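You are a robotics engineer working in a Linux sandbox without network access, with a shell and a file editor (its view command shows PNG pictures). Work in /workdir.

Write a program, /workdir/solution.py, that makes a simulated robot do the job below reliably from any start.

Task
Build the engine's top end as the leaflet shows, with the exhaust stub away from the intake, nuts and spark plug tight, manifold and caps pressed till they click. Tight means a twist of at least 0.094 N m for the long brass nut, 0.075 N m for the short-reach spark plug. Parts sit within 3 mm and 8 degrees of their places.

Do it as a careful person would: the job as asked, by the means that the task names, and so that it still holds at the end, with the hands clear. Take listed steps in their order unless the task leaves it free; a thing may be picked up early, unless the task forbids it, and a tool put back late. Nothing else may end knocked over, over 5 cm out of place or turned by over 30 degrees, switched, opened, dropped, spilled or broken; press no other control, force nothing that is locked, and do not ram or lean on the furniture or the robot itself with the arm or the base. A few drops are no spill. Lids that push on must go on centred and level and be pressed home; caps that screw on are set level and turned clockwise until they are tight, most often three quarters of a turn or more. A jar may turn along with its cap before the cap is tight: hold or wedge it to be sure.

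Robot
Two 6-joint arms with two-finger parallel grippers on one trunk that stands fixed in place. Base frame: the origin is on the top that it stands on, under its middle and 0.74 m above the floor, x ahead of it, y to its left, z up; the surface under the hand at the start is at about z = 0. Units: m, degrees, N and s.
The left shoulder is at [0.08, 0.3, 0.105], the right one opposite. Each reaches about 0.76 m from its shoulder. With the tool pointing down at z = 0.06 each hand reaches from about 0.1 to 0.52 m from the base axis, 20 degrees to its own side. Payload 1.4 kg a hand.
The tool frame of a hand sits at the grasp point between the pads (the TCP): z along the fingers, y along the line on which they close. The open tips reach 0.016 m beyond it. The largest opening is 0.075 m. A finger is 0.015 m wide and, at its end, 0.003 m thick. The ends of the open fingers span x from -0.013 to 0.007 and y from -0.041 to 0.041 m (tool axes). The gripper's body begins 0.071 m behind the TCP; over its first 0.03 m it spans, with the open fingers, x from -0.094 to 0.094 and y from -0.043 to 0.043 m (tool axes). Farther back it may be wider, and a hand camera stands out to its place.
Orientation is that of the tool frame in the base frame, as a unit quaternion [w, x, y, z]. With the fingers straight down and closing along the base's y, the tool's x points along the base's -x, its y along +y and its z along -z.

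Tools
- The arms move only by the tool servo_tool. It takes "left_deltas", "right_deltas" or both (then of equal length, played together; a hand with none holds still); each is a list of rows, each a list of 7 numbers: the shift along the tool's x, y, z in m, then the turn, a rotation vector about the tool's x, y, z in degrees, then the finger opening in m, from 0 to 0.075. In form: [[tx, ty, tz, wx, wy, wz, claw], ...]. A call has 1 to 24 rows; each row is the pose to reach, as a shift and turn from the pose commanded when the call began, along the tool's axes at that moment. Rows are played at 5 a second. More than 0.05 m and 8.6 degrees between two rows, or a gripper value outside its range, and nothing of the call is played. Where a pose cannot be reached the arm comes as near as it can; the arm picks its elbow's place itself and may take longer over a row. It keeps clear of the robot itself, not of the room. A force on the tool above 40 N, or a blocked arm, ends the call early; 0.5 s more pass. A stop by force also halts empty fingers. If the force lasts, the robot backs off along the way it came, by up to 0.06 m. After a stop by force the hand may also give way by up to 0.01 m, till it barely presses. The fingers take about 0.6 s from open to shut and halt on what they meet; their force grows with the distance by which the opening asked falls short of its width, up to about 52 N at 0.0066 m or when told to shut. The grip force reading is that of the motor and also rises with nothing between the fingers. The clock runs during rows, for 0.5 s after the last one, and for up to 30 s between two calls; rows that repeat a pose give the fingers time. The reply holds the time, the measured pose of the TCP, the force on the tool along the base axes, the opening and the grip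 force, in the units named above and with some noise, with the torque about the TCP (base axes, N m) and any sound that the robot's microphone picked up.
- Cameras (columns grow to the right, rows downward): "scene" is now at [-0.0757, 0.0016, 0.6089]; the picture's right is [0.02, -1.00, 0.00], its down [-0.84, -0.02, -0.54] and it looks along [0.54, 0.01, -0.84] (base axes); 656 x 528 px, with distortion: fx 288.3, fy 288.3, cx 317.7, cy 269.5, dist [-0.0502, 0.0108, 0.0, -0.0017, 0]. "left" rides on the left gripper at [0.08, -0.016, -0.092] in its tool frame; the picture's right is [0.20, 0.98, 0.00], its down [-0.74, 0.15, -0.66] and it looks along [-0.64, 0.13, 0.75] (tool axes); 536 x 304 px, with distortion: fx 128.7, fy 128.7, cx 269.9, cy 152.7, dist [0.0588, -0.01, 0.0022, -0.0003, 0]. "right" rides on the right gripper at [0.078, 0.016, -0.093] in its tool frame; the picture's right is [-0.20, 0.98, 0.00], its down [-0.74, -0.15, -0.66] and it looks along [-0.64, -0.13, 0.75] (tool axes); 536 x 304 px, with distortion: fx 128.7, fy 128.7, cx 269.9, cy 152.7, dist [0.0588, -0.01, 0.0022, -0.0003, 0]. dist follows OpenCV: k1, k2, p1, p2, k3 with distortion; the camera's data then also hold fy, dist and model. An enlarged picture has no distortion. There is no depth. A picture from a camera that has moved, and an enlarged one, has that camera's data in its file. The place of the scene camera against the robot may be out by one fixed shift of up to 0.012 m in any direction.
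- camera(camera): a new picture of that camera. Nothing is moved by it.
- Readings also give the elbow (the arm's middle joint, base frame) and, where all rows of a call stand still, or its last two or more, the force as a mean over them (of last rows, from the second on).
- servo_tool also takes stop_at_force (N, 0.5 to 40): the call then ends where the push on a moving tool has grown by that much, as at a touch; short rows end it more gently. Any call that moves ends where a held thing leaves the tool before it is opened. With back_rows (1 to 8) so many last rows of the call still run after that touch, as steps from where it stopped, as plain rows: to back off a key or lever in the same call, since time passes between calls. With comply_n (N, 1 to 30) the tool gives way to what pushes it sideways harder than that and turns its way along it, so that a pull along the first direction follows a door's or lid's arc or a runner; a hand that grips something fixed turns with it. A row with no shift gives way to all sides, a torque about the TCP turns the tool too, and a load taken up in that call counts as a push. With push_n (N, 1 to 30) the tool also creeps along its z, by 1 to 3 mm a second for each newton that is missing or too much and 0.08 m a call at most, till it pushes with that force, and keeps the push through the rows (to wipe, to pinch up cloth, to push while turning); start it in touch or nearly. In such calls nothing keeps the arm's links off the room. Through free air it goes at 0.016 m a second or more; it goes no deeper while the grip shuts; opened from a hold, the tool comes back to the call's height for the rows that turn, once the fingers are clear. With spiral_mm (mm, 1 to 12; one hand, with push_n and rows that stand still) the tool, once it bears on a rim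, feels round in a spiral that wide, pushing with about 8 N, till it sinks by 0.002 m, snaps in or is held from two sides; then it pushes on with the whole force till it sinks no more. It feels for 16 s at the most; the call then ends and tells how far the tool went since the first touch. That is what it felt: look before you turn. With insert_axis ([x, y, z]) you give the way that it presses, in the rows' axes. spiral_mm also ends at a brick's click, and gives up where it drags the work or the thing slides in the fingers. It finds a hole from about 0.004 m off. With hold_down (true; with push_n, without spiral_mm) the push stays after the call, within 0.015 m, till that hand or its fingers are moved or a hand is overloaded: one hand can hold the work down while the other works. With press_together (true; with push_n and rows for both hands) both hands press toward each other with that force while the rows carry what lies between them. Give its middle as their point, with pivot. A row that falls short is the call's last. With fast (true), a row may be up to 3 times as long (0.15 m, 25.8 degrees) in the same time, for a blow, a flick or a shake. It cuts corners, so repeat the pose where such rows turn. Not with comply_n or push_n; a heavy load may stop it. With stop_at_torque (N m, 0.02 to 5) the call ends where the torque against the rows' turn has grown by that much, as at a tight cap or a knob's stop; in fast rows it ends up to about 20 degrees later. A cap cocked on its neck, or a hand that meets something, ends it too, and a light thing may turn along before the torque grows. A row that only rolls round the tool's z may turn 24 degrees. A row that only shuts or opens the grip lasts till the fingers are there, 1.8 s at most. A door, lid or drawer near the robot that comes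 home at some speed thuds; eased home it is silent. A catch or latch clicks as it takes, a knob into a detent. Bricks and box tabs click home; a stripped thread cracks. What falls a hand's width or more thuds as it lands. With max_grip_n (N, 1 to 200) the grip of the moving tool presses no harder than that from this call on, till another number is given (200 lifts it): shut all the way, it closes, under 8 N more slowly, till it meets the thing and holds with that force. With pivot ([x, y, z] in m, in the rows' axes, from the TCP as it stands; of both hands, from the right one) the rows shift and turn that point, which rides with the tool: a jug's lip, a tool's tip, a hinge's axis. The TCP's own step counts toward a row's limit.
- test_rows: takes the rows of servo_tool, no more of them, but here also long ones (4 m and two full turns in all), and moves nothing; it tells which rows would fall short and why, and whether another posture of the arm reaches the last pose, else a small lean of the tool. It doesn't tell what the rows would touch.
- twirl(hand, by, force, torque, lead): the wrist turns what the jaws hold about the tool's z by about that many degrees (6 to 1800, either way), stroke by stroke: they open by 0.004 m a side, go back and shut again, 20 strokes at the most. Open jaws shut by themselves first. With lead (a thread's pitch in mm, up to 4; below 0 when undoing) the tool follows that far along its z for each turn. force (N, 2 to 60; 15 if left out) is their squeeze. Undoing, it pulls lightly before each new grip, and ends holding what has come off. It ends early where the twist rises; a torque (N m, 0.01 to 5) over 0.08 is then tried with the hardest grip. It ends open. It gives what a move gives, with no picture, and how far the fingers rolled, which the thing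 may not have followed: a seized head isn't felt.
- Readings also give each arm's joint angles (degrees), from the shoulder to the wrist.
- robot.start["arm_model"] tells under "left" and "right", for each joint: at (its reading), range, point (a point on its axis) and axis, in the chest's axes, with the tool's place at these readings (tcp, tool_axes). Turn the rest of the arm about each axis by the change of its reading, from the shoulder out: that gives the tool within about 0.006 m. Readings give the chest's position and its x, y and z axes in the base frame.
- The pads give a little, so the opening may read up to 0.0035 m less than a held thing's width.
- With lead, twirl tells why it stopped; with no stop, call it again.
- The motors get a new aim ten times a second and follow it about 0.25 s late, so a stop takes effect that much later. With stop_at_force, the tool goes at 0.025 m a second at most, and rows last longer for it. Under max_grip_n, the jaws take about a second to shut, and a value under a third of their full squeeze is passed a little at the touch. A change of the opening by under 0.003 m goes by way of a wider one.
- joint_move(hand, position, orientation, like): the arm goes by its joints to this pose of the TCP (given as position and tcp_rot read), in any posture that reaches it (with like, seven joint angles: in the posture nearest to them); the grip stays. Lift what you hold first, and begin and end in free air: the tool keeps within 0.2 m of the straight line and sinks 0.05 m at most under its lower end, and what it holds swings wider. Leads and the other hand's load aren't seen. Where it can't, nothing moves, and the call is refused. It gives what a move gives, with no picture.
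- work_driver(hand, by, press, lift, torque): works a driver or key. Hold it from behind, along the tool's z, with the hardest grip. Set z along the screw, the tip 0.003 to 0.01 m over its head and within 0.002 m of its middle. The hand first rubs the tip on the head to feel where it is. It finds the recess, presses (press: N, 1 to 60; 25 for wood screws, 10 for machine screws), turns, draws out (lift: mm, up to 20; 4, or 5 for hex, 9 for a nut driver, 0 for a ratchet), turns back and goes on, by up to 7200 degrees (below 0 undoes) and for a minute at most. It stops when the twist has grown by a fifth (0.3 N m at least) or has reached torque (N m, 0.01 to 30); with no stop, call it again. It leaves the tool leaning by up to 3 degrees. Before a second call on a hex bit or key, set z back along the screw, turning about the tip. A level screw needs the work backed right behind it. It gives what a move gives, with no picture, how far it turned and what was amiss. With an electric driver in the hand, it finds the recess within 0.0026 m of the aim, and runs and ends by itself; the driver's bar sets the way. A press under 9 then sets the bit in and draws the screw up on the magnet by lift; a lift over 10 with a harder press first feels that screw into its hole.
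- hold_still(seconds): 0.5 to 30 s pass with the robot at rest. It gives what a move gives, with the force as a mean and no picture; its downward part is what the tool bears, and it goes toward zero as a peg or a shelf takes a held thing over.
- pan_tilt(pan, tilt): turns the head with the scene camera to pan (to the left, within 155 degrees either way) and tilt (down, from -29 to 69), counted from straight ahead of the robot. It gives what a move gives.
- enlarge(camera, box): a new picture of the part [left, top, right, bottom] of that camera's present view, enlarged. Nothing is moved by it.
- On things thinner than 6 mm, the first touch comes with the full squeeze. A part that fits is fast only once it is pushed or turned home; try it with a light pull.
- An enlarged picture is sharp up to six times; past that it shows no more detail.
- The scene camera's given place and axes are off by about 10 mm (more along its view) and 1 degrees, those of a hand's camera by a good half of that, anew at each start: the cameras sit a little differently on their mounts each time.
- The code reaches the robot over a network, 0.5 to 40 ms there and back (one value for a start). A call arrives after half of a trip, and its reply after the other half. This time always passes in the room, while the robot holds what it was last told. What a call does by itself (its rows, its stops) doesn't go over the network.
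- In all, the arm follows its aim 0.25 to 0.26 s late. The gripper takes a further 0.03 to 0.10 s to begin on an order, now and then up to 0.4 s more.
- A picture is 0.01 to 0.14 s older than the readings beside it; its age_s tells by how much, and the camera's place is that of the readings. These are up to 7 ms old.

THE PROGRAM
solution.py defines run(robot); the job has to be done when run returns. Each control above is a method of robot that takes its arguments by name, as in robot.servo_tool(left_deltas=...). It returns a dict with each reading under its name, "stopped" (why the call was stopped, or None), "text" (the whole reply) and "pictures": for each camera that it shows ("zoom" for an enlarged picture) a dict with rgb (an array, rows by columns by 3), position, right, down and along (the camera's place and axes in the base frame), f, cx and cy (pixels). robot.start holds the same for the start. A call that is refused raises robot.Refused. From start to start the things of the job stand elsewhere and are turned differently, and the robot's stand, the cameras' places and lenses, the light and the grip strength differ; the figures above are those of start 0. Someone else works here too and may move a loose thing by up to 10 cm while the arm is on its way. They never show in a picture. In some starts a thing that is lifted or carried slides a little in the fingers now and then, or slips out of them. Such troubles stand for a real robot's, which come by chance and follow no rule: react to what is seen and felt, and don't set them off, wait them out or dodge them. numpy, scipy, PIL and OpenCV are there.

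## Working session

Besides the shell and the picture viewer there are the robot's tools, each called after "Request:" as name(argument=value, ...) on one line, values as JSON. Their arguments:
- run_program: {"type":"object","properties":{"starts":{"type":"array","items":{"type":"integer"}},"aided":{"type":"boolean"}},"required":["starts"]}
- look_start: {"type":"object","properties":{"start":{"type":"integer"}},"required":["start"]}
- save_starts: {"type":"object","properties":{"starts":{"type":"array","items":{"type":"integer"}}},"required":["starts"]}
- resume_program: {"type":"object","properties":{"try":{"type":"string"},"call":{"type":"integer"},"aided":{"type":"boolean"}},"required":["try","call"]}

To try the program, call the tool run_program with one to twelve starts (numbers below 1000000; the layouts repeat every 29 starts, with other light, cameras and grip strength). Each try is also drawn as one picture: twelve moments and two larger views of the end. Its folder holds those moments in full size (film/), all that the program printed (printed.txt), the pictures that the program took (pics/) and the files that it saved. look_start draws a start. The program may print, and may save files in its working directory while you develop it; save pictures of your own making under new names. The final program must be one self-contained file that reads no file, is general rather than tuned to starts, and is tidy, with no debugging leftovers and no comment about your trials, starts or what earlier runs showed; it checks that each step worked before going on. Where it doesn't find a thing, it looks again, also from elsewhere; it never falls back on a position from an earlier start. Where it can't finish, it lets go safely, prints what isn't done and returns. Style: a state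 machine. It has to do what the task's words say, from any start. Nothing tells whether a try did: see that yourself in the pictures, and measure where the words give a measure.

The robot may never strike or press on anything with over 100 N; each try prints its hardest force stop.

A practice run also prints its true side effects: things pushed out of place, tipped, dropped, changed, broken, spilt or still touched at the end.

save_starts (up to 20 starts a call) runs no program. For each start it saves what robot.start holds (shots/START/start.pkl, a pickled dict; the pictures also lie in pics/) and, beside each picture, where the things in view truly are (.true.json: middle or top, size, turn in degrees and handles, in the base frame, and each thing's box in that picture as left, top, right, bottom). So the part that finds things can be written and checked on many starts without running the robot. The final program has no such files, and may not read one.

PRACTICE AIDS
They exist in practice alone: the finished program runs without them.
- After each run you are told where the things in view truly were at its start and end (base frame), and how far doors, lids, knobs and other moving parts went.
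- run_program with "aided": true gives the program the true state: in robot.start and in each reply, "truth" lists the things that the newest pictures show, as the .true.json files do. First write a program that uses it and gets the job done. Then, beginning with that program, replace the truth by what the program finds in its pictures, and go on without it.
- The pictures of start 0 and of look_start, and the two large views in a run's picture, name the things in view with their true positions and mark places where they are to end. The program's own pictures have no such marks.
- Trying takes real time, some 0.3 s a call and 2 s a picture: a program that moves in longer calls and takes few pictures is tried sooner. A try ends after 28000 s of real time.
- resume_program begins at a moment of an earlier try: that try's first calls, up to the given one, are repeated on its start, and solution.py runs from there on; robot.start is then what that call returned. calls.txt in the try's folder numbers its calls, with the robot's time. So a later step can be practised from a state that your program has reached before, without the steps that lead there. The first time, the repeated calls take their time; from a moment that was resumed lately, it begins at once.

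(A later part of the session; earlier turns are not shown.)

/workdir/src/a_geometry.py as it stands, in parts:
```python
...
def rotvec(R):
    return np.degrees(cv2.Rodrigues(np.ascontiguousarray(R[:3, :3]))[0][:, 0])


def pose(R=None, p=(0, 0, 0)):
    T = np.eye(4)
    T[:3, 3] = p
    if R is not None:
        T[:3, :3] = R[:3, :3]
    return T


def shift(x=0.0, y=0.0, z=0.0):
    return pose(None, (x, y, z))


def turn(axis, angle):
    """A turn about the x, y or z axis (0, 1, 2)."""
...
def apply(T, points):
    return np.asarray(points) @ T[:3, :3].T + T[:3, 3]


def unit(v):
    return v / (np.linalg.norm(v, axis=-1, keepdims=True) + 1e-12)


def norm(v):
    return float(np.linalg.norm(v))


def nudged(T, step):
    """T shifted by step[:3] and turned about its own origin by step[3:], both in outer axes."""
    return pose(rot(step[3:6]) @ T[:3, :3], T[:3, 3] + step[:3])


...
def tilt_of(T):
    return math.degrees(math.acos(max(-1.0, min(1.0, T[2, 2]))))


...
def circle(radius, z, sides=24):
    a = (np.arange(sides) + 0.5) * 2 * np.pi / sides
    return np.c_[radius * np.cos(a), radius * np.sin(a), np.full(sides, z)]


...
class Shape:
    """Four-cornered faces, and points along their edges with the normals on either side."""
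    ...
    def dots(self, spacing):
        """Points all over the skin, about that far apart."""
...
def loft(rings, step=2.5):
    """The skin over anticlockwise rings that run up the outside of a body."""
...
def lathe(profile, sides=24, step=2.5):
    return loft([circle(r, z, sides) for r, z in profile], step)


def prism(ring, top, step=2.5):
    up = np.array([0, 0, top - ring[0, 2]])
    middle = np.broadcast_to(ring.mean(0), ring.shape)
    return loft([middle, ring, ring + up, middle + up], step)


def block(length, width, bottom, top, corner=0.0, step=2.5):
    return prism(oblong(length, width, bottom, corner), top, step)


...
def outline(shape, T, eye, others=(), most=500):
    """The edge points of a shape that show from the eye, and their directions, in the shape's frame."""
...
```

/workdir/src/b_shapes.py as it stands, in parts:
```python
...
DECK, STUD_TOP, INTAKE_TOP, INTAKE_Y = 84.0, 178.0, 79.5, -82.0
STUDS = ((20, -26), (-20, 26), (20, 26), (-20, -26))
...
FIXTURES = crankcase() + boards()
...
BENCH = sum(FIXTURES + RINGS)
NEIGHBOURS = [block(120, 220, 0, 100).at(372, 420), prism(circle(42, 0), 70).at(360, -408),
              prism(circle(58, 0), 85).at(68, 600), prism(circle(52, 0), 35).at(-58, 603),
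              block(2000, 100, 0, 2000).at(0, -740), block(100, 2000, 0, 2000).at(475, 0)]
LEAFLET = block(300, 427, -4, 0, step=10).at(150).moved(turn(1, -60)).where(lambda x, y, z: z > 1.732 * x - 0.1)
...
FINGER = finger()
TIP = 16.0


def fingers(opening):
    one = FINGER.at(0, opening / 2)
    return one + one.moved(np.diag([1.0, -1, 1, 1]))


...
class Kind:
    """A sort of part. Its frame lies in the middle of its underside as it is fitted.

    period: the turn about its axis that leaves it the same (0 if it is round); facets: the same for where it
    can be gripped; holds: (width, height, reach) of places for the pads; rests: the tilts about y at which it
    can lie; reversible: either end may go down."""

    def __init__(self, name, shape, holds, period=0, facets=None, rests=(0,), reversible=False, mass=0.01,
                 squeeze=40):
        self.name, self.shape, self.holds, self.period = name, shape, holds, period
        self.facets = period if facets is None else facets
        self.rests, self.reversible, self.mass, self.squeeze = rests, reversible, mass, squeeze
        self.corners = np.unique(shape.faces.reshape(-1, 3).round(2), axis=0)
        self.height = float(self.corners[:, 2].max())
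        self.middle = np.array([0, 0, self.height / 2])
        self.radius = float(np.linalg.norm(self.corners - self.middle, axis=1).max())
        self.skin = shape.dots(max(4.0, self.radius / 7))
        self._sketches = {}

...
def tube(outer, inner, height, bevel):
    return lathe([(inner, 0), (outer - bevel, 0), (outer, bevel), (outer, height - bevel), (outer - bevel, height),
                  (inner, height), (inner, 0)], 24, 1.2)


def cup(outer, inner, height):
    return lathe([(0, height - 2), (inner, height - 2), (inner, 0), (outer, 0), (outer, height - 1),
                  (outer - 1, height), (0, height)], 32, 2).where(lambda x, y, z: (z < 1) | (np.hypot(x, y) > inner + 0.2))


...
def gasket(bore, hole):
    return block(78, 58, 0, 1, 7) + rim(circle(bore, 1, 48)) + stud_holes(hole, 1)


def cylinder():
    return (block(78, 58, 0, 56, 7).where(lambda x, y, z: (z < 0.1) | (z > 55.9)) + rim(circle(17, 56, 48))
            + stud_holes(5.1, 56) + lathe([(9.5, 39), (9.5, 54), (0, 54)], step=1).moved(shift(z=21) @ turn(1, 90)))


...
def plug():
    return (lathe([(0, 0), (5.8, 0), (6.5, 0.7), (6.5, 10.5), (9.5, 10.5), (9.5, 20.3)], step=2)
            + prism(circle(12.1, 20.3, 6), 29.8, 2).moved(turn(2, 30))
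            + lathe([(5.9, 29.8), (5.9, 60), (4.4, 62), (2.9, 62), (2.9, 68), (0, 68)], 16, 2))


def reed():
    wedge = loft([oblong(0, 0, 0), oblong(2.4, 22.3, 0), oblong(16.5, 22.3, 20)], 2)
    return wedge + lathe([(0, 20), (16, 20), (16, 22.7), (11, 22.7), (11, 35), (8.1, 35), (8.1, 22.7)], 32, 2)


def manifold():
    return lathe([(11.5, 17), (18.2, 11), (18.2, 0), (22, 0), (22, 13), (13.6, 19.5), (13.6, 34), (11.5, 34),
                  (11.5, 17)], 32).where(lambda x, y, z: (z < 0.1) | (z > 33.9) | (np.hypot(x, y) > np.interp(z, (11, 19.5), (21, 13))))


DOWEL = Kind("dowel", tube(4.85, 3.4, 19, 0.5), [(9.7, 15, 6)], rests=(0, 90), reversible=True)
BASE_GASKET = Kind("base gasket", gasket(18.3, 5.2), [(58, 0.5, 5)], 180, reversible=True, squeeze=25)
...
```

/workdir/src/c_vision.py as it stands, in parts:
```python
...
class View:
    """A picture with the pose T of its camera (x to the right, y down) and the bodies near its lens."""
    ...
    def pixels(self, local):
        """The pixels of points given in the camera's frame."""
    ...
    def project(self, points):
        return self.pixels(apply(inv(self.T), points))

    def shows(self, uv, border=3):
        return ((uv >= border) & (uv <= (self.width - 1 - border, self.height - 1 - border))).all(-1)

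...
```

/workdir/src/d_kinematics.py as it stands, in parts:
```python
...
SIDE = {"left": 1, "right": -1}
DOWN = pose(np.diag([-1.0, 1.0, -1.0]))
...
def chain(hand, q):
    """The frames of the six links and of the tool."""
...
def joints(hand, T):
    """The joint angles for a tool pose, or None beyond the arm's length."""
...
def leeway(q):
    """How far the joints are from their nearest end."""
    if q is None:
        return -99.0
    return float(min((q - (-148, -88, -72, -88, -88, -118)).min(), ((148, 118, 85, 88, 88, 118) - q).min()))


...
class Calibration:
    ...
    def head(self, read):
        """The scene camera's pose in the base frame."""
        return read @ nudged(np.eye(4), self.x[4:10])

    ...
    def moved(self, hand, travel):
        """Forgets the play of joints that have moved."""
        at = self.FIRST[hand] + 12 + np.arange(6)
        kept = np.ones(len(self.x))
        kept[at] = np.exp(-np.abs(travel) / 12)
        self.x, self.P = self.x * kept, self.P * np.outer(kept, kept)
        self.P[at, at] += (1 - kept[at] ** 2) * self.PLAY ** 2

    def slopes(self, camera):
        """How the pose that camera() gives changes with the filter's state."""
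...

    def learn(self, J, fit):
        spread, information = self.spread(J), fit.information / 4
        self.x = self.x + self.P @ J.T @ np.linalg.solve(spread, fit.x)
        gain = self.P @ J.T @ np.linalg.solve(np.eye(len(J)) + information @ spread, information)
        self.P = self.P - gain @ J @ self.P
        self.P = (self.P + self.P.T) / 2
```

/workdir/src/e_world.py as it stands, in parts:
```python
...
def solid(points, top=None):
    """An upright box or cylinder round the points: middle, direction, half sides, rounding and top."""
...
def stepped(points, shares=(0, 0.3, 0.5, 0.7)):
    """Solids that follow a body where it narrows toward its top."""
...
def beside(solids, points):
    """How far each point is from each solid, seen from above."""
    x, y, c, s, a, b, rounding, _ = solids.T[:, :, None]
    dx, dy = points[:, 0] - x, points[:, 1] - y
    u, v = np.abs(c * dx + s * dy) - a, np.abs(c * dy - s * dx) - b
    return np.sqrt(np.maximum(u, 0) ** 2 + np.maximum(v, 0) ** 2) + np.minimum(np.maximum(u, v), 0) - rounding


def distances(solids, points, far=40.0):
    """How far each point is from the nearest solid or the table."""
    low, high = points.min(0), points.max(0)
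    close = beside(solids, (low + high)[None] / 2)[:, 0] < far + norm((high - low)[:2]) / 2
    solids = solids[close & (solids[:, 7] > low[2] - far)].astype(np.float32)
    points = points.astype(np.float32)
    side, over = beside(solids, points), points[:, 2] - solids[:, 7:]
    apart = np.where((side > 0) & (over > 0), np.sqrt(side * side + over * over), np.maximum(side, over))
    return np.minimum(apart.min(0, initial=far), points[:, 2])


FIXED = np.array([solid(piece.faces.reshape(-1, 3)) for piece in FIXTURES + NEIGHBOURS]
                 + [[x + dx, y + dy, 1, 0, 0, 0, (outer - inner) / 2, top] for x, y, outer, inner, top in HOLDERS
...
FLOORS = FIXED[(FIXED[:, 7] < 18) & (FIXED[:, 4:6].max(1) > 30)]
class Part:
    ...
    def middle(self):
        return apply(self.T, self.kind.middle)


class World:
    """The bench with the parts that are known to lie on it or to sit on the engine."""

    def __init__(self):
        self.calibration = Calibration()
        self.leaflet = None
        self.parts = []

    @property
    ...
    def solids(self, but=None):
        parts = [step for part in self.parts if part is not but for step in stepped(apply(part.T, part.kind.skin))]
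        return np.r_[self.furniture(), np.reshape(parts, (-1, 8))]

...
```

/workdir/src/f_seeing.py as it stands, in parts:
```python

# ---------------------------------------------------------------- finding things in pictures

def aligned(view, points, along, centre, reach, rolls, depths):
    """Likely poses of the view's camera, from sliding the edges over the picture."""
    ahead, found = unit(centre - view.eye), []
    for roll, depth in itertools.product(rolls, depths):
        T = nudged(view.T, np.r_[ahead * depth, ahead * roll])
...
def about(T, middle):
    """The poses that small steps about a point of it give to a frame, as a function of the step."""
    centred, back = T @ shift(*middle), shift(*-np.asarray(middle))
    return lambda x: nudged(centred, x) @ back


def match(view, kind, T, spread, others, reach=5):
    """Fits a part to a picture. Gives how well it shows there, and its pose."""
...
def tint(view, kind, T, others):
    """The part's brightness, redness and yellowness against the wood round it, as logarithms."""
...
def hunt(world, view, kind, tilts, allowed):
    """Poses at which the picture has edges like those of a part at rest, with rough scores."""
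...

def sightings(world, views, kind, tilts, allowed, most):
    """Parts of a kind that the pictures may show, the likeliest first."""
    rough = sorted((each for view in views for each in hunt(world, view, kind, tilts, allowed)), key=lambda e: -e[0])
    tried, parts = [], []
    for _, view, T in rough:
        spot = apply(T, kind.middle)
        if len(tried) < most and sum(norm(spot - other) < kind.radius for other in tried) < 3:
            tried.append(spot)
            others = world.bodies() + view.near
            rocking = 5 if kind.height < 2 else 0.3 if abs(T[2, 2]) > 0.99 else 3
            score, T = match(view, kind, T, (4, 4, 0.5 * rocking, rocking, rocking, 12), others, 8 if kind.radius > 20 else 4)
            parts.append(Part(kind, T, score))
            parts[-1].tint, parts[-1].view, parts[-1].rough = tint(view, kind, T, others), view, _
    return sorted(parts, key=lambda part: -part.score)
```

```bash
cd /workdir; python - <<'E'
s=open('src/b_shapes.py').read()
s=s[:s.index("DOWEL = Kind(")]+'''def nut():
    hole = rim(circle(3.2, 0, 16))
    return prism(circle(7.5, 0, 6), 18, 1.2).moved(turn(2, 30)) + hole.at(z=18) + hole.moved(turn(0, 180))


METAL, BLACK = ((-0.7, -0.4, -0.6), (3, 0.0, -0.05)), ((-4, -0.5, -0.6), (-0.25, 0.0, -0.05))
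DOWEL = Kind("dowel", tube(4.85, 3.4, 19, 0.5), BLACK, [(9.7, 0, 19, 10)], rests=(0, 90), reversible=True)
BASE_GASKET = Kind("base gasket", gasket(18.3, 5.2), ((-1, -1.2, -0.3), (1, -0.35, 0.3)), [(58, 0, 1, 6)], 180,
                   reversible=True, squeeze=25)
CYLINDER = Kind("cylinder", cylinder(), METAL, [(58, 0, 56, 20)], 360, 180, rests=(0, -90, 180), mass=0.25)
HEAD_GASKET = Kind("head gasket", gasket(17.2, 3.4), ((-1.5, -0.3, -0.5), (2, 0.8, 1)), [(58, 0, 1, 6)], 180,
                   reversible=True, squeeze=25)
HEAD = Kind("head", head(), BLACK, [(58, 0, 7, 6.5)], 180, rests=(0, 90, 180), mass=0.12)
WASHER = Kind("washer", tube(7.5, 3.4, 3, 0.4), METAL, [(15, 0, 3, 5)], rests=(0, 27), reversible=True)
NUT = Kind("nut", nut(), ((-1.5, -0.2, 0.2), (1, 0.4, 1.5)), [(13, 0, 18, 11)], 60, rests=(0, 90), reversible=True)
PLUG = Kind("spark plug", plug(), METAL, [(21, 20.3, 29.8, 11)], 60, rests=(0, 82, 98), mass=0.05)
SUPPRESSOR = Kind("suppressor cap", cup(10, 6.5, 43), ((-1.5, 0.2, 0.15), (1, 1.1, 1.5)), [(20, 0, 43, 18)],
                  rests=(0, 90, 180))
REED = Kind("reed valve", reed(), ((-1.5, -0.4, -0.6), METAL[1]), [(22, 22.7, 35, 10), (32, 20, 22.7, 6.5)], 180, 0,
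            rests=(0, 54, 112, 180))
MANIFOLD = Kind("manifold", manifold(), BLACK, [(27.2, 19.5, 34, 12), (44, 0, 13, 11)], rests=(0, 90, 112, 180))
DUST_CAP = Kind("red cap", cup(17.5, 14, 11.5), ((-1.5, 0.55, -0.5), (1, 2, 0.25)), [(35, 0, 11.5, 9)],
                rests=(0, 90, 180))


class Step:
    """A part's place on the engine, the height at which its underside first meets its guide, how it is made
    fast, and how far it may be left to slide down by itself."""

    def __init__(self, kind, place, entry, finish="lay", slide=0.0, yaw=90):
        self.kind, self.seat, self.finish, self.slide = kind, shift(*place) @ turn(2, yaw), finish, slide
        self.entry = entry - place[2]


STEPS = [*(Step(DOWEL, (x, y, 75), STUD_TOP, slide=45) for x, y in STUDS[:2]),
         Step(BASE_GASKET, (0, 0, DECK), STUD_TOP, slide=40),
         Step(CYLINDER, (0, 0, 85), STUD_TOP),
         Step(HEAD_GASKET, (0, 0, 141), STUD_TOP, slide=15),
         Step(HEAD, (0, 0, 142), STUD_TOP, slide=3),
         *(Step(WASHER, (x, y, 166), STUD_TOP, slide=4) for x, y in STUDS),
         *(Step(NUT, (x, y, 169), STUD_TOP, "screw") for x, y in STUDS),
         Step(PLUG, (0, 0, 155.5), 166, "screw"),
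         Step(SUPPRESSOR, (0, 0, 188), 223.5, "press"),
         Step(REED, (0, INTAKE_Y, 59.5), INTAKE_TOP, slide=5, yaw=0),
         Step(MANIFOLD, (0, INTAKE_Y, 73.5), 83, "press"),
         Step(DUST_CAP, (0, INTAKE_Y, 98), 107.5, "press")]
KINDS = (CYLINDER, HEAD, BASE_GASKET, HEAD_GASKET, MANIFOLD, DUST_CAP, SUPPRESSOR, PLUG, REED, NUT, WASHER, DOWEL)
'''
a=s.index('    period: the turn about'); b=s.index("        self.facets =")
s=s[:a]+'''    tints: the least and most of its colour (see tint); holds: (width, bottom, top, depth) of the bands for the
    pads, the widest last; period: the turn about its axis that leaves it the same (0 if it is round); facets: the
    same for where it can be gripped; rests: the tilts about y at which it can lie; reversible: either end may go
    down."""

    def __init__(self, name, shape, tints, holds, period=0, facets=None, rests=(0,), reversible=False, mass=0.01,
                 squeeze=200):
        self.name, self.shape, self.tints, self.holds, self.period = name, shape, np.array(tints), holds, period
'''+s[b:]
s=s.replace('''def fingers(opening):
    one = FINGER.at(0, opening / 2)
    return one + one.moved(np.diag([1.0, -1, 1, 1]))
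''','''FINGER_SKIN = np.r_[[p for p in FINGER.dots(3.0) if p[2] > 2], [p for p in FINGER.dots(6.0) if p[2] <= 2]]
PALM_SKIN = block(92, 88, -92, -61).at(-42).dots(10.0)
LIMB = lathe([(0, -45), (45, -45), (45, 300), (0, 300)], 8, 400)
PEDESTAL = prism(circle(50, 0, 8), 140, 400)
POLE = loft([circle(20, 100, 8), circle(20, 550, 8) - (68, 0, 0)], 500) + prism(circle(52, 0, 8), 50, 400)


def fingers(opening):
    one = FINGER.at(0, opening / 2)
    return one + one.moved(np.diag([1.0, -1, 1, 1]))


def hand_skin(opening):
    one = FINGER_SKIN + (0, opening / 2, 0)
    return np.r_[one, one * (1, -1, 1), PALM_SKIN]
''').replace("TIP = 16.0\n\n\nFINGER_SKIN","TIP = 16.0\nFINGER_SKIN")
open('src/b_shapes.py','w').write(s)

s=open('src/d_kinematics.py').read()
s=s.replace('''    def learn(self, J, fit):
        spread, information = self.spread(J), fit.information / 4
        self.x = self.x + self.P @ J.T @ np.linalg.solve(spread, fit.x)
''','''    def assume(self, camera, T):
        """Takes the likeliest state in which the camera has that pose, without becoming any surer."""
        for _ in range(2):
            J = self.slopes(camera)
            self.x = self.x + self.P @ J.T @ np.linalg.solve(self.spread(J), gap(camera(), T))

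    def learn(self, J, fit):
        spread, information = self.spread(J), fit.information / 4
        self.x = self.x + self.P @ J.T @ np.linalg.solve(spread, fit.x)
''')
open('src/d_kinematics.py','w').write(s)

s=open('src/f_seeing.py').read()
s=s[:s.index("def sightings(")]+'''def likeness(view, kind, T, others):
    """1 where the picture has the part's colour, less the more it differs."""
    colour = tint(view, kind, T, others)
    excess = np.maximum(np.maximum(kind.tints[0] - colour, colour - kind.tints[1]), 0)
    return max(0.4, 1 - float(excess @ (1, 2.5, 2.5)))


def sightings(world, views, kind, tilts, allowed, wanted):
    """Up to so many parts of a kind that the pictures show and the world doesn't hold yet."""
    rough = sorted((each for view in views for each in hunt(world, view, kind, tilts, allowed)), key=lambda e: -e[0])
    tried, parts, kept = [], [], []
    for _, view, T in rough:
        spot = apply(T, kind.middle)
        if len(tried) < 10 + 5 * wanted and sum(norm(spot - other) < kind.radius for other in tried) < 4:
            tried.append(spot)
            others = world.bodies() + view.near
            rocking = 5 if kind.height < 2 else 0.3 if abs(T[2, 2]) > 0.99 else 3
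            spread = (4, 4, 0.5 * rocking, rocking, rocking, 12)
            score, T = match(view, kind, T, spread, others, 8 if kind.radius > 20 else 4)
            parts.append(Part(kind, T, score * likeness(view, kind, T, others)))
    for part in sorted(parts, key=lambda each: -each.score):
        if part.score > FAINT and len(kept) < wanted and not any(part.overlaps(other) for other in kept + world.parts):
            kept.append(part)
    return kept


def anchor(world, view, camera, shape=BENCH, reach=8):
    """Teaches the calibration what the fixed edges in a picture say about the pose that camera() gives."""
    T = view.T = camera()
    others = view.near + world.bodies()[1:]
    inside = view.shows(view.project(shape.edges[:, 0]), -10)
    points, along = outline(Shape(shape.faces, shape.edges[inside]), np.eye(4), view.eye, others, 1000)
    if len(points) < 70:
        return 0.0
    J = world.calibration.slopes(camera)
    spread = world.calibration.spread(J)
    fit = Fit([(view, points, along, lambda x: inv(nudged(T, x)))], spread, reach)
    surprise = math.sqrt(fit.x @ np.linalg.solve(spread, fit.x))
    note("anchor", fit.score, fit.count, fit.x, "surprise", surprise)  #D
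    if fit.score < FAINT or surprise > 8:
        return 0.0
    world.calibration.learn(J, fit)
    view.T = camera()
    mark(view, points)  #D
    return fit.score
'''
s=s.replace("in pictures\n\n","in pictures\n\nFAINT, CLEAR = 0.38, 0.52\n\n\n",1)
open('src/f_seeing.py','w').write(s)

s=open('src/e_world.py').read()
s=s.replace('''        return apply(self.T, self.kind.middle)
''','''        return apply(self.T, self.kind.middle)

    @property
    def skin(self):
        return apply(self.T, self.kind.skin)

    def overlaps(self, other):
        return any(beside(np.array([solid(a.skin)]), b.middle[None])[0, 0] < 0
                   and b.skin[:, 2].min() < a.skin[:, 2].max() - 0.6 and a.skin[:, 2].min() < b.skin[:, 2].max() + 1
                   for a, b in ((self, other), (other, self))) or norm(self.middle - other.middle) < 8
''').replace("stepped(apply(part.T, part.kind.skin))","stepped(part.skin)")
open('src/e_world.py','w').write(s)
E
cat > src/g_robot.py <<'E'


# ---------------------------------------------------------------- the robot

PARKED = np.array([0.0, -45, 25, 35, 0, 0])
READY = np.array([0.0, -5, 0, 70, 0, 0])


class Setback(Exception):
    """A move or a check didn't come out as meant."""


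class Rig:
    """The robot with its latest readings, its two arms and its scene camera."""

    def __init__(self, robot, world):
        self.robot, self.world, self.readings = robot, world, robot.start
        self.lenses = {name: View(picture) for name, picture in robot.start["pictures"].items()}
        self.arms = [Arm(self, hand) for hand in SIDE]

    def call(self, name, **arguments):
        reply = getattr(self.robot, name)(**arguments)
        called(name, arguments, reply)  #D
        if "time" in reply:
            self.readings = reply
            for arm in self.arms:
                arm.update(reply)
        return reply

    def enlarge(self, camera, pixel, f):
        """A picture with about that focal length round a pixel of the camera's whole view."""
        lens = self.lenses[camera]
        size = np.array([lens.width, lens.height], float)
        half = size / 2 / min(max(f / lens.f, 1.0), 6.0)
        middle = np.clip(pixel, half, size - half)
        box = np.r_[middle - half, middle + half].tolist()
        return View(self.call("enlarge", camera=camera, box=box)["pictures"]["zoom"])

    def head_pose(self):
        return self.world.base @ self.world.calibration.head(self.lenses["scene"].read)

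    def scene(self, pixel, f):
        view = self.enlarge("scene", pixel, f)
        view.T = self.head_pose()
        view.near = [(POLE, self.world.base)] + [body for arm in self.arms for body in arm.bodies()]
        return view

    def scene_pixel(self, point):
        return self.lenses["scene"].pixels(apply(inv(self.head_pose()), point))


class Arm:
    """One arm: its readings, the pose that it was last told, its camera and the part in its fingers."""

    def __init__(self, rig, hand):
        self.rig, self.hand, self.world = rig, hand, rig.world
        self.q = None
        self.update(rig.readings)
        self.aim, self.claw, self.trim = self.q, self.opening, np.zeros(3)
        self.given_mount = self.mount = inv(chain(hand, self.q)[-1]) @ rig.lenses[hand].read
        self.held = self.grip = None

    def update(self, reply):
        w, *v = reply[self.hand + "_tcp_rot"]
        R = rot(unit(np.array(v, float)) * 2 * math.degrees(math.atan2(norm(v), w)))
        self._read(pose(R, 1000 * np.array(reply[self.hand + "_position"])))
        self.opening = 1000 * reply[self.hand + "_grip_width"]

    def _read(self, T):
        q = joints(self.hand, T)
        if self.q is not None:
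            self.world.calibration.moved(self.hand, q - self.q)
        self.q = q

    @property
    def load(self):
        return self.held.kind.mass if self.held else 0.0

    def frames(self, q):
        return self.world.calibration.frames(self.hand, q, self.load)

    def reading(self, T):
        return self.world.calibration.reading(self.hand, T, self.load)

    @property
    def tool(self):
        return self.frames(self.q)[-1]

    def camera_pose(self):
        return self.tool @ self.mount

    def bodies(self):
        frames = self.frames(self.q)
        return [(PEDESTAL, shift(*frames[0, :2, 3])), (LIMB, frames[1]), (LIMB, frames[2] @ turn(1, 76)),
                (fingers(self.opening), frames[-1])]

    def look(self, point, f):
        pixel = self.rig.lenses[self.hand].pixels(apply(inv(self.camera_pose()), point))
        view = self.rig.enlarge(self.hand, pixel, f)
        self._read(view.read @ inv(self.given_mount))
        view.T = self.camera_pose()
        view.near = self.bodies() + ([(self.held.kind.shape, self.tool @ self.grip)] if self.held else [])
        return view

    # -- moving

    def play(self, path, claws=None, **options):
        """Sends joint readings as rows, and raises a setback where the robot stops short."""
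        claws = [self.claw] * len(path) if claws is None else claws
        sounds = ""
        for first in range(0, len(path), 24):
            start, rows = inv(chain(self.hand, self.aim)[-1]), []
            for self.aim, self.claw in zip(path[first:first + 24], claws[first:]):
                D = start @ chain(self.hand, self.aim)[-1]
                rows.append(np.r_[D[:3, 3] / 1000, rotvec(D), min(max(self.claw / 1000, 0), 0.075)].tolist())
            reply = self.rig.call("servo_tool", **{self.hand + "_deltas": rows}, **options)
            sounds += str(reply.get("sound", ""))
            if reply["stopped"]:
                self.aim = self.q
                raise Setback(reply["stopped"])
        return sounds

    def rows(self, corners, step, swing=8.0):
        """Readings that lead from the present aim through the corners in steps that one row can take."""
        path = []
        for a, b in zip([self.aim, *corners], corners):
            poses = [chain(self.hand, a + share * (b - a))[-1] for share in np.linspace(0, 1, 7)]
            moves = np.array([gap(A, B) for A, B in zip(poses, poses[1:])])
            size = max(np.linalg.norm(moves[:, :3], axis=1).max() / step, np.linalg.norm(moves[:, 3:], axis=1).max() / swing)
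            count = int(6 * size) + 1
            path += [a + (b - a) * (k + 1) / count for k in range(count)]
        return path

    def travel(self, goal, claw=None):
        """Goes to joint readings by a way that is clear of everything."""
        path = self.rows(route(self, goal), 45.0)
        last = path[-2] if len(path) > 1 else self.aim
        self.claw, self.trim = self.claw if claw is None else claw, np.zeros(3)
        self.play(path[:-1] + [0.4 * last + 0.6 * goal, 0.1 * last + 0.9 * goal, goal])
        if norm(gap(self.tool, self.frames(goal)[-1])[:3]) > 15:
            self.aim = self.q
            raise Setback("the arm didn't get where it was sent")

    def told(self, T):
        """The readings to ask for so that the tool comes to a pose."""
        q = self.reading(shift(*self.trim) @ T)
        if leeway(q) < -1.5:
            raise Setback("a pose is out of reach")
        return q

    def move(self, T, step=20.0, **options):
        """Goes straight to a pose, slowing toward the end. Gives what is left of the way."""
        start = shift(*-self.trim) @ self.frames(self.aim)[-1]
        way = gap(start, T)
        count = int(max(norm(way[:3]) / step, norm(way[3:]) / 5) + 1.4)
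        shares = 1 - np.linspace(1, 0, count + 1)[1:] ** 1.5
        self.play([self.told(nudged(start, share * way)) for share in shares], **options)
        return gap(self.tool, T)[:3]

    def settle(self, T, sideways=0.6, upright=1.0, tries=5, step=20.0):
        """Goes to a pose in free air and makes up for the joints' friction."""
        for _ in range(tries):
            left = self.move(T, step)
            if norm(left[:2]) < sideways and abs(left[2]) < upright:
                break
            self.trim = np.clip(self.trim + 0.7 * left, -5, 5)
        note("settled", _ + 1, left, "trim", self.trim)  #D
        return left

    def jaws(self, opening, **options):
        self.play([self.aim] * 2, [opening] * 2, **options)

    def park(self):
        if np.abs(self.aim - PARKED).max() > 3:
            self.travel(PARKED)
E
cat > src/h_planning.py <<'E'


# ---------------------------------------------------------------- planning ways and grasps

def balls(arm, frames):
    """Middles and radii of balls that cover the camera, the wrist and the forearm."""
    lens = apply(arm.mount, (0, 0, -12))
    on_tool = [lens, 0.65 * lens + (0, 0, -42), 0.3 * lens + (0, 0, -84), (-44, 0, -115), (-44, 0, -166)]
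    elbow, wrist = frames[2, :3, 3], frames[3, :3, 3]
    forearm = wrist + np.linspace(0, 1, 5)[:, None] * (elbow - wrist)
    return np.r_[apply(frames[-1], on_tool), forearm], np.array([18, 10, 10, 42, 42, 42, 40, 40, 40, 45])


def room(arm, q, solids, opening, carried=None):
    """How far the arm at these readings stays from the solids and from itself, less a margin that grows with
    the distance from the fingertips."""
    frames = arm.frames(q)
    skin = hand_skin(opening) if carried is None else np.r_[hand_skin(opening), carried]
    middles, radii = balls(arm, frames)
    points = np.r_[apply(frames[-1], skin), middles[:4]]
    margins = np.r_[0.04 * np.maximum(TIP - skin[:, 2], 0), radii[:4] + 3]
    x, y, z = apply(inv(frames[1]), points).T
    own = np.sqrt(x * x + y * y + (z - np.clip(z, 0, 264)) ** 2) - 42
    hand = (np.minimum(distances(solids, points), own) - margins).min()
    return float(min(hand, (distances(solids, middles[4:], 90.0) - radii[4:] - 5).min()))


def raised(arm, q, height):
    """Readings with the tool that much higher, leaning outward no more than the wrist needs."""
    T = shift(z=height) @ chain(arm.hand, q)[-1]
    for lean in range(0, 80, 3):
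        higher = joints(arm.hand, nudged(T, np.r_[0, 0, 0, -lean * turn(2, q[0])[:3, 1]]))
        if leeway(higher) >= min(leeway(q), 1.0) - 0.01:
            return higher
    return None


def route(arm, goal):
    """The corners of a way from the arm's aim to the goal: up, across and down."""
    solids, opening = arm.world.solids(), arm.opening
    carried = apply(arm.grip, arm.held.kind.skin) if arm.held else None
    ladders = []
    for q in (arm.aim, goal):
        rungs = [q] + [raised(arm, q, height) for height in (25, 55, 90, 130, 170, 210, 250)]
        ladders.append([rung for rung in rungs if rung is not None])

    def clearance(a, b, enough):
        count = int(np.abs((b - a) * (8, 8, 6, 5, 3, 2.5)).sum() / 22) + 2
        least = enough
        for k in sorted(range(count), key=lambda k: k % 4):
            least = min(least, room(arm, a + (b - a) * k / (count - 1), solids, opening, carried))
            if least < enough:
                break
        return least

    pairs = sorted(itertools.product(*(range(len(ladder)) for ladder in ladders)), key=sum)
    for enough in (14.0, 5.0):
        for tucked in (False, True):
            for up, down in pairs:
                a, b = ladders[0][up], ladders[1][down]
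                across = [a, np.r_[a[0], -15, 0, 60, 0, a[5]], np.r_[b[0], -15, 0, 60, 0, b[5]], b] if tucked else [a, b]
                if all(clearance(p, q, enough) >= enough for p, q in zip(across, across[1:])):
                    return ladders[0][1:up + 1] + across[1:-1] + ladders[1][down::-1]
    raise Setback("no clear way")


def strain(q):
    """The cost of a posture: infinite out of reach, high near the ends of the joints."""
    if leeway(q) < 1:
        return math.inf
    return (max(0.0, 6 - leeway(q)) / 4) ** 2 + (q[5] / 200) ** 2 + (q[4] / 100) ** 2 + (q[1] / 110) ** 2


def crowding(clearance):
    return math.inf if clearance < 0 else (max(0.0, 6 - clearance) / 3.5) ** 3


def grasp_pose(hold, azimuth, lean):
    """The tool's pose in the part's frame. The camera's side of the hand rises with the lean."""
    _, bottom, top, depth = hold
    cosine, sine = math.cos(math.radians(lean)), math.sin(math.radians(lean))
    inward = depth - 5.5 * (abs(cosine) + abs(sine))
    height = top - inward if cosine > -0.01 else bottom + inward
    return shift(z=height) @ turn(2, azimuth) @ turn(1, lean) @ DOWN @ shift(z=5.5 - TIP)


def floor_lift(tool, width, opening):
    """How far the tool has to rise for the closing fingertips to pass over the table, boards and rails."""
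    tips = FINGER_SKIN[FINGER_SKIN[:, 2] > 2]
    points = apply(tool, np.concatenate([(tips + (0, each / 2, 0)) * (1, side, 1)
                                         for each in (width, (width + opening) / 2, opening) for side in (1, -1)]))
    floor = ((beside(FLOORS, points) < 1.2) * FLOORS[:, 7:]).max(0)
    return max(0.0, float((floor + 0.3 - points[:, 2]).max()))


class Grasp:
    """One way to take a part that has the pose T."""

    def __init__(self, arm, kind, T, hold, azimuth, lean):
        self.arm, self.kind, self.T, self.hold, self.azimuth, self.lean = arm, kind, T, hold, azimuth, lean
        self.tool = T @ grasp_pose(hold, azimuth, lean)
        self.opening, self.overlap = hold[0] + 14, 0.0
        slant = 180 - tilt_of(self.tool)
        self.cost = math.inf
        if slant < 62 and abs(self.tool[2, 1]) < 0.55:
            self.cost = (slant / 35) ** 2 + (4 * self.tool[2, 1]) ** 2 + kind.holds.index(hold)
            self.cost += strain(arm.reading(self.tool))

    def fitted(self, solids):
        """Chooses the opening and the height that suit the surroundings, and gives the whole cost."""
        width, bottom, top, _ = self.hold
        highest = apply(self.T, [(0, 0, bottom), (0, 0, top)])[:, 2].max()
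        plain, best = self.T @ grasp_pose(self.hold, self.azimuth, self.lean), math.inf
        for spare, shallow, price in ((14, 0, 0.0), (9, 0, 0.6), (5.5, 0, 2.0), (7, 4, 2.5)):
            if self.cost + price >= best:
                break
            tool = shift(z=max(shallow, floor_lift(plain, width, width + spare))) @ plain
            tips = apply(tool, [[(x, y * width / 2, TIP) for x in (-5.5, 5.5)] for y in (-1, 1)])
            overlap, q = highest - tips[..., 2].min(1).max(), self.arm.reading(tool)
            if overlap < 2.2 or leeway(q) < 1:
                continue
            cost = self.cost + price + 0.4 * max(0.0, 5 - overlap) + crowding(room(self.arm, q, solids, width + spare))
            if cost < best:
                best, self.tool, self.opening, self.overlap = cost, tool, width + spare, overlap
        return best


def grasps(arms, kind, T):
    """The reachable ways to take a part, not yet checked for room."""
    flipped = about(T, kind.middle)(np.r_[0, 0, 0, 180 * T[:3, 1]])
    poses = [each for each in (T, flipped) if each[2, 2] > -0.5] if kind.reversible else [T]
    found = []
    for P, hold, lean in itertools.product(poses, kind.holds, range(-180, 180, 5)):
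        if hold is kind.holds[-1] or abs(lean) <= 70:
            for azimuth in range(0, 360, kind.facets or 15):
                if (P @ turn(2, azimuth) @ turn(1, lean))[2, 2] > 0.45:
                    found += [Grasp(arm, kind, P, hold, azimuth, lean) for arm in arms]
    return [grasp for grasp in found if grasp.cost < math.inf]


class Placing:
    """The best way for an arm to bring a part, which has the pose grip in the tool's frame, to its seat."""

    ABOVE = 9.0

    def __init__(self, arm, step, grip, width, solids):
        self.cost, self.seat, self.release = math.inf, step.seat, 0.0
        options = []
        for yaw in range(0, 360, 15 if step.kind.period < 180 else step.kind.period):
            seat = step.seat @ turn(2, yaw)
            over = arm.reading(shift(z=step.entry + self.ABOVE) @ seat @ inv(grip))
            options.append((strain(over) + ((180 - tilt_of(grip)) / 35) ** 2, yaw, seat))
        for cost, _, seat in sorted(options, key=lambda each: each[:2]):
            for release in np.linspace(0, step.slide, 1 + math.ceil(step.slide / 4)):
                if cost + 0.06 * release >= self.cost:
                    break
                q = arm.reading(shift(z=release) @ seat @ inv(grip))
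                if leeway(q) >= 1:
                    total = cost + 0.06 * release + crowding(room(arm, q, solids, width + 7) + 1.5)
                    if total < self.cost:
                        self.cost, self.seat, self.release = total, seat, release


class Planner:
    """Finds how to get a part to its seat: at once, or by way of a place where it is set down differently."""

    def __init__(self, world, arms, step, part, shunned):
        self.world, self.arms, self.step, self.part, self.shunned = world, arms, step, part, shunned
        self.solids = world.solids(but=part)
        self.things = np.array([each for each in self.solids if not (each == FLOORS).all(1).any()])
        self._placings = {}

    def placing_cost(self, grasp):
        kind = grasp.kind
        key = grasp.arm.hand, grasp.hold, grasp.lean, grasp.azimuth % kind.period if kind.period >= 180 else 0
        if key not in self._placings:
            grip = inv(grasp_pose(grasp.hold, key[3], grasp.lean))
            self._placings[key] = Placing(grasp.arm, self.step, grip, grasp.hold[0], self.solids).cost
        return self._placings[key]

    def options(self, T):
        found = grasps(self.arms, self.part.kind, T)
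        for grasp in found:
            grasp.cost += sum(2.0 for arm, tool in self.shunned if arm is grasp.arm and norm(gap(tool, grasp.tool)) < 25)
        return found

    def direct(self, T):
        """The cheapest grasp of the part at T with which it can be fitted, and its cost."""
        best = math.inf, None
        bounded = [(grasp.cost + (grasp.lean / 35) ** 2, grasp) for grasp in self.options(T) if abs(grasp.lean) <= 70]
        for bound, grasp in sorted(bounded, key=lambda each: each[0]):
            if bound >= best[0]:
                break
            placing = self.placing_cost(grasp)
            if grasp.cost + placing < best[0]:
                best = min(best, (grasp.fitted(self.things) + placing, grasp), key=lambda each: each[0])
        return best
E
python - <<'E'
s=open('/workdir/src/e_world.py').read()
s=s.replace('''    """How far each point is from the nearest solid or the table."""''','''    """How far each point is from the nearest solid."""''').replace("np.minimum(apart.min(0, initial=far), points[:, 2])","apart.min(0, initial=far)")
s=s.replace("for piece in FIXTURES + NEIGHBOURS]","for piece in FIXTURES + NEIGHBOURS + [TABLE]]")
open('/workdir/src/e_world.py','w').write(s)
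s=open('/workdir/src/b_shapes.py').read()
s=s.replace("block(2000, 100, 0, 2000).at(0, -740), block(100, 2000, 0, 2000).at(475, 0)]","block(2000, 100, 0, 2000, step=2000).at(0, -740), block(100, 2000, 0, 2000, step=2000).at(475, 0)]\nTABLE = block(3000, 3000, -40, 0, step=3000)")
open('/workdir/src/b_shapes.py','w').write(s)
E
grep -h -i -m3 "sound" runs/*/printed.txt | head; python - <<'E'
import pickle,glob
for f in glob.glob('/workdir/runs/00[345]*/log.pkl'):
    for e in pickle.load(open(f,'rb')):
        if e['call'][0]=='test_rows' or e['stopped']: print(e['call'][0],e['stopped'],[l for l in e['text'].split('\n') if not l.startswith(('left','right_','chest','head','time'))][:3])
E
```

```text
(no output)
```

```bash
cd /workdir && ls && ls src dev && wc -l src/*.py
```

```text
dev
kin0.py
lt.py
mont.py
mp.py
pics
runs
shots
solution.py
src
start0
tmp
dev:
__pycache__
ba1.py
ba2.pkl
ba2.py
ba3.pkl
ba3.py
ba4.py
bal.py
base0.py
cal1.py
cal2.py
d1.py
du.py
f1.py
f2.pkl
f2.py
jt.py
mos.py
pf.py
sc.pkl
sc.py
t1.py
t2.py

src:
a_geometry.py
b_shapes.py
c_vision.py
d_kinematics.py
e_world.py
f_seeing.py
g_robot.py
h_planning.py
  205 src/a_geometry.py
  213 src/b_shapes.py
  165 src/c_vision.py
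  137 src/d_kinematics.py
  106 src/e_world.py
  136 src/f_seeing.py
  175 src/g_robot.py
  197 src/h_planning.py
 1334 total
```

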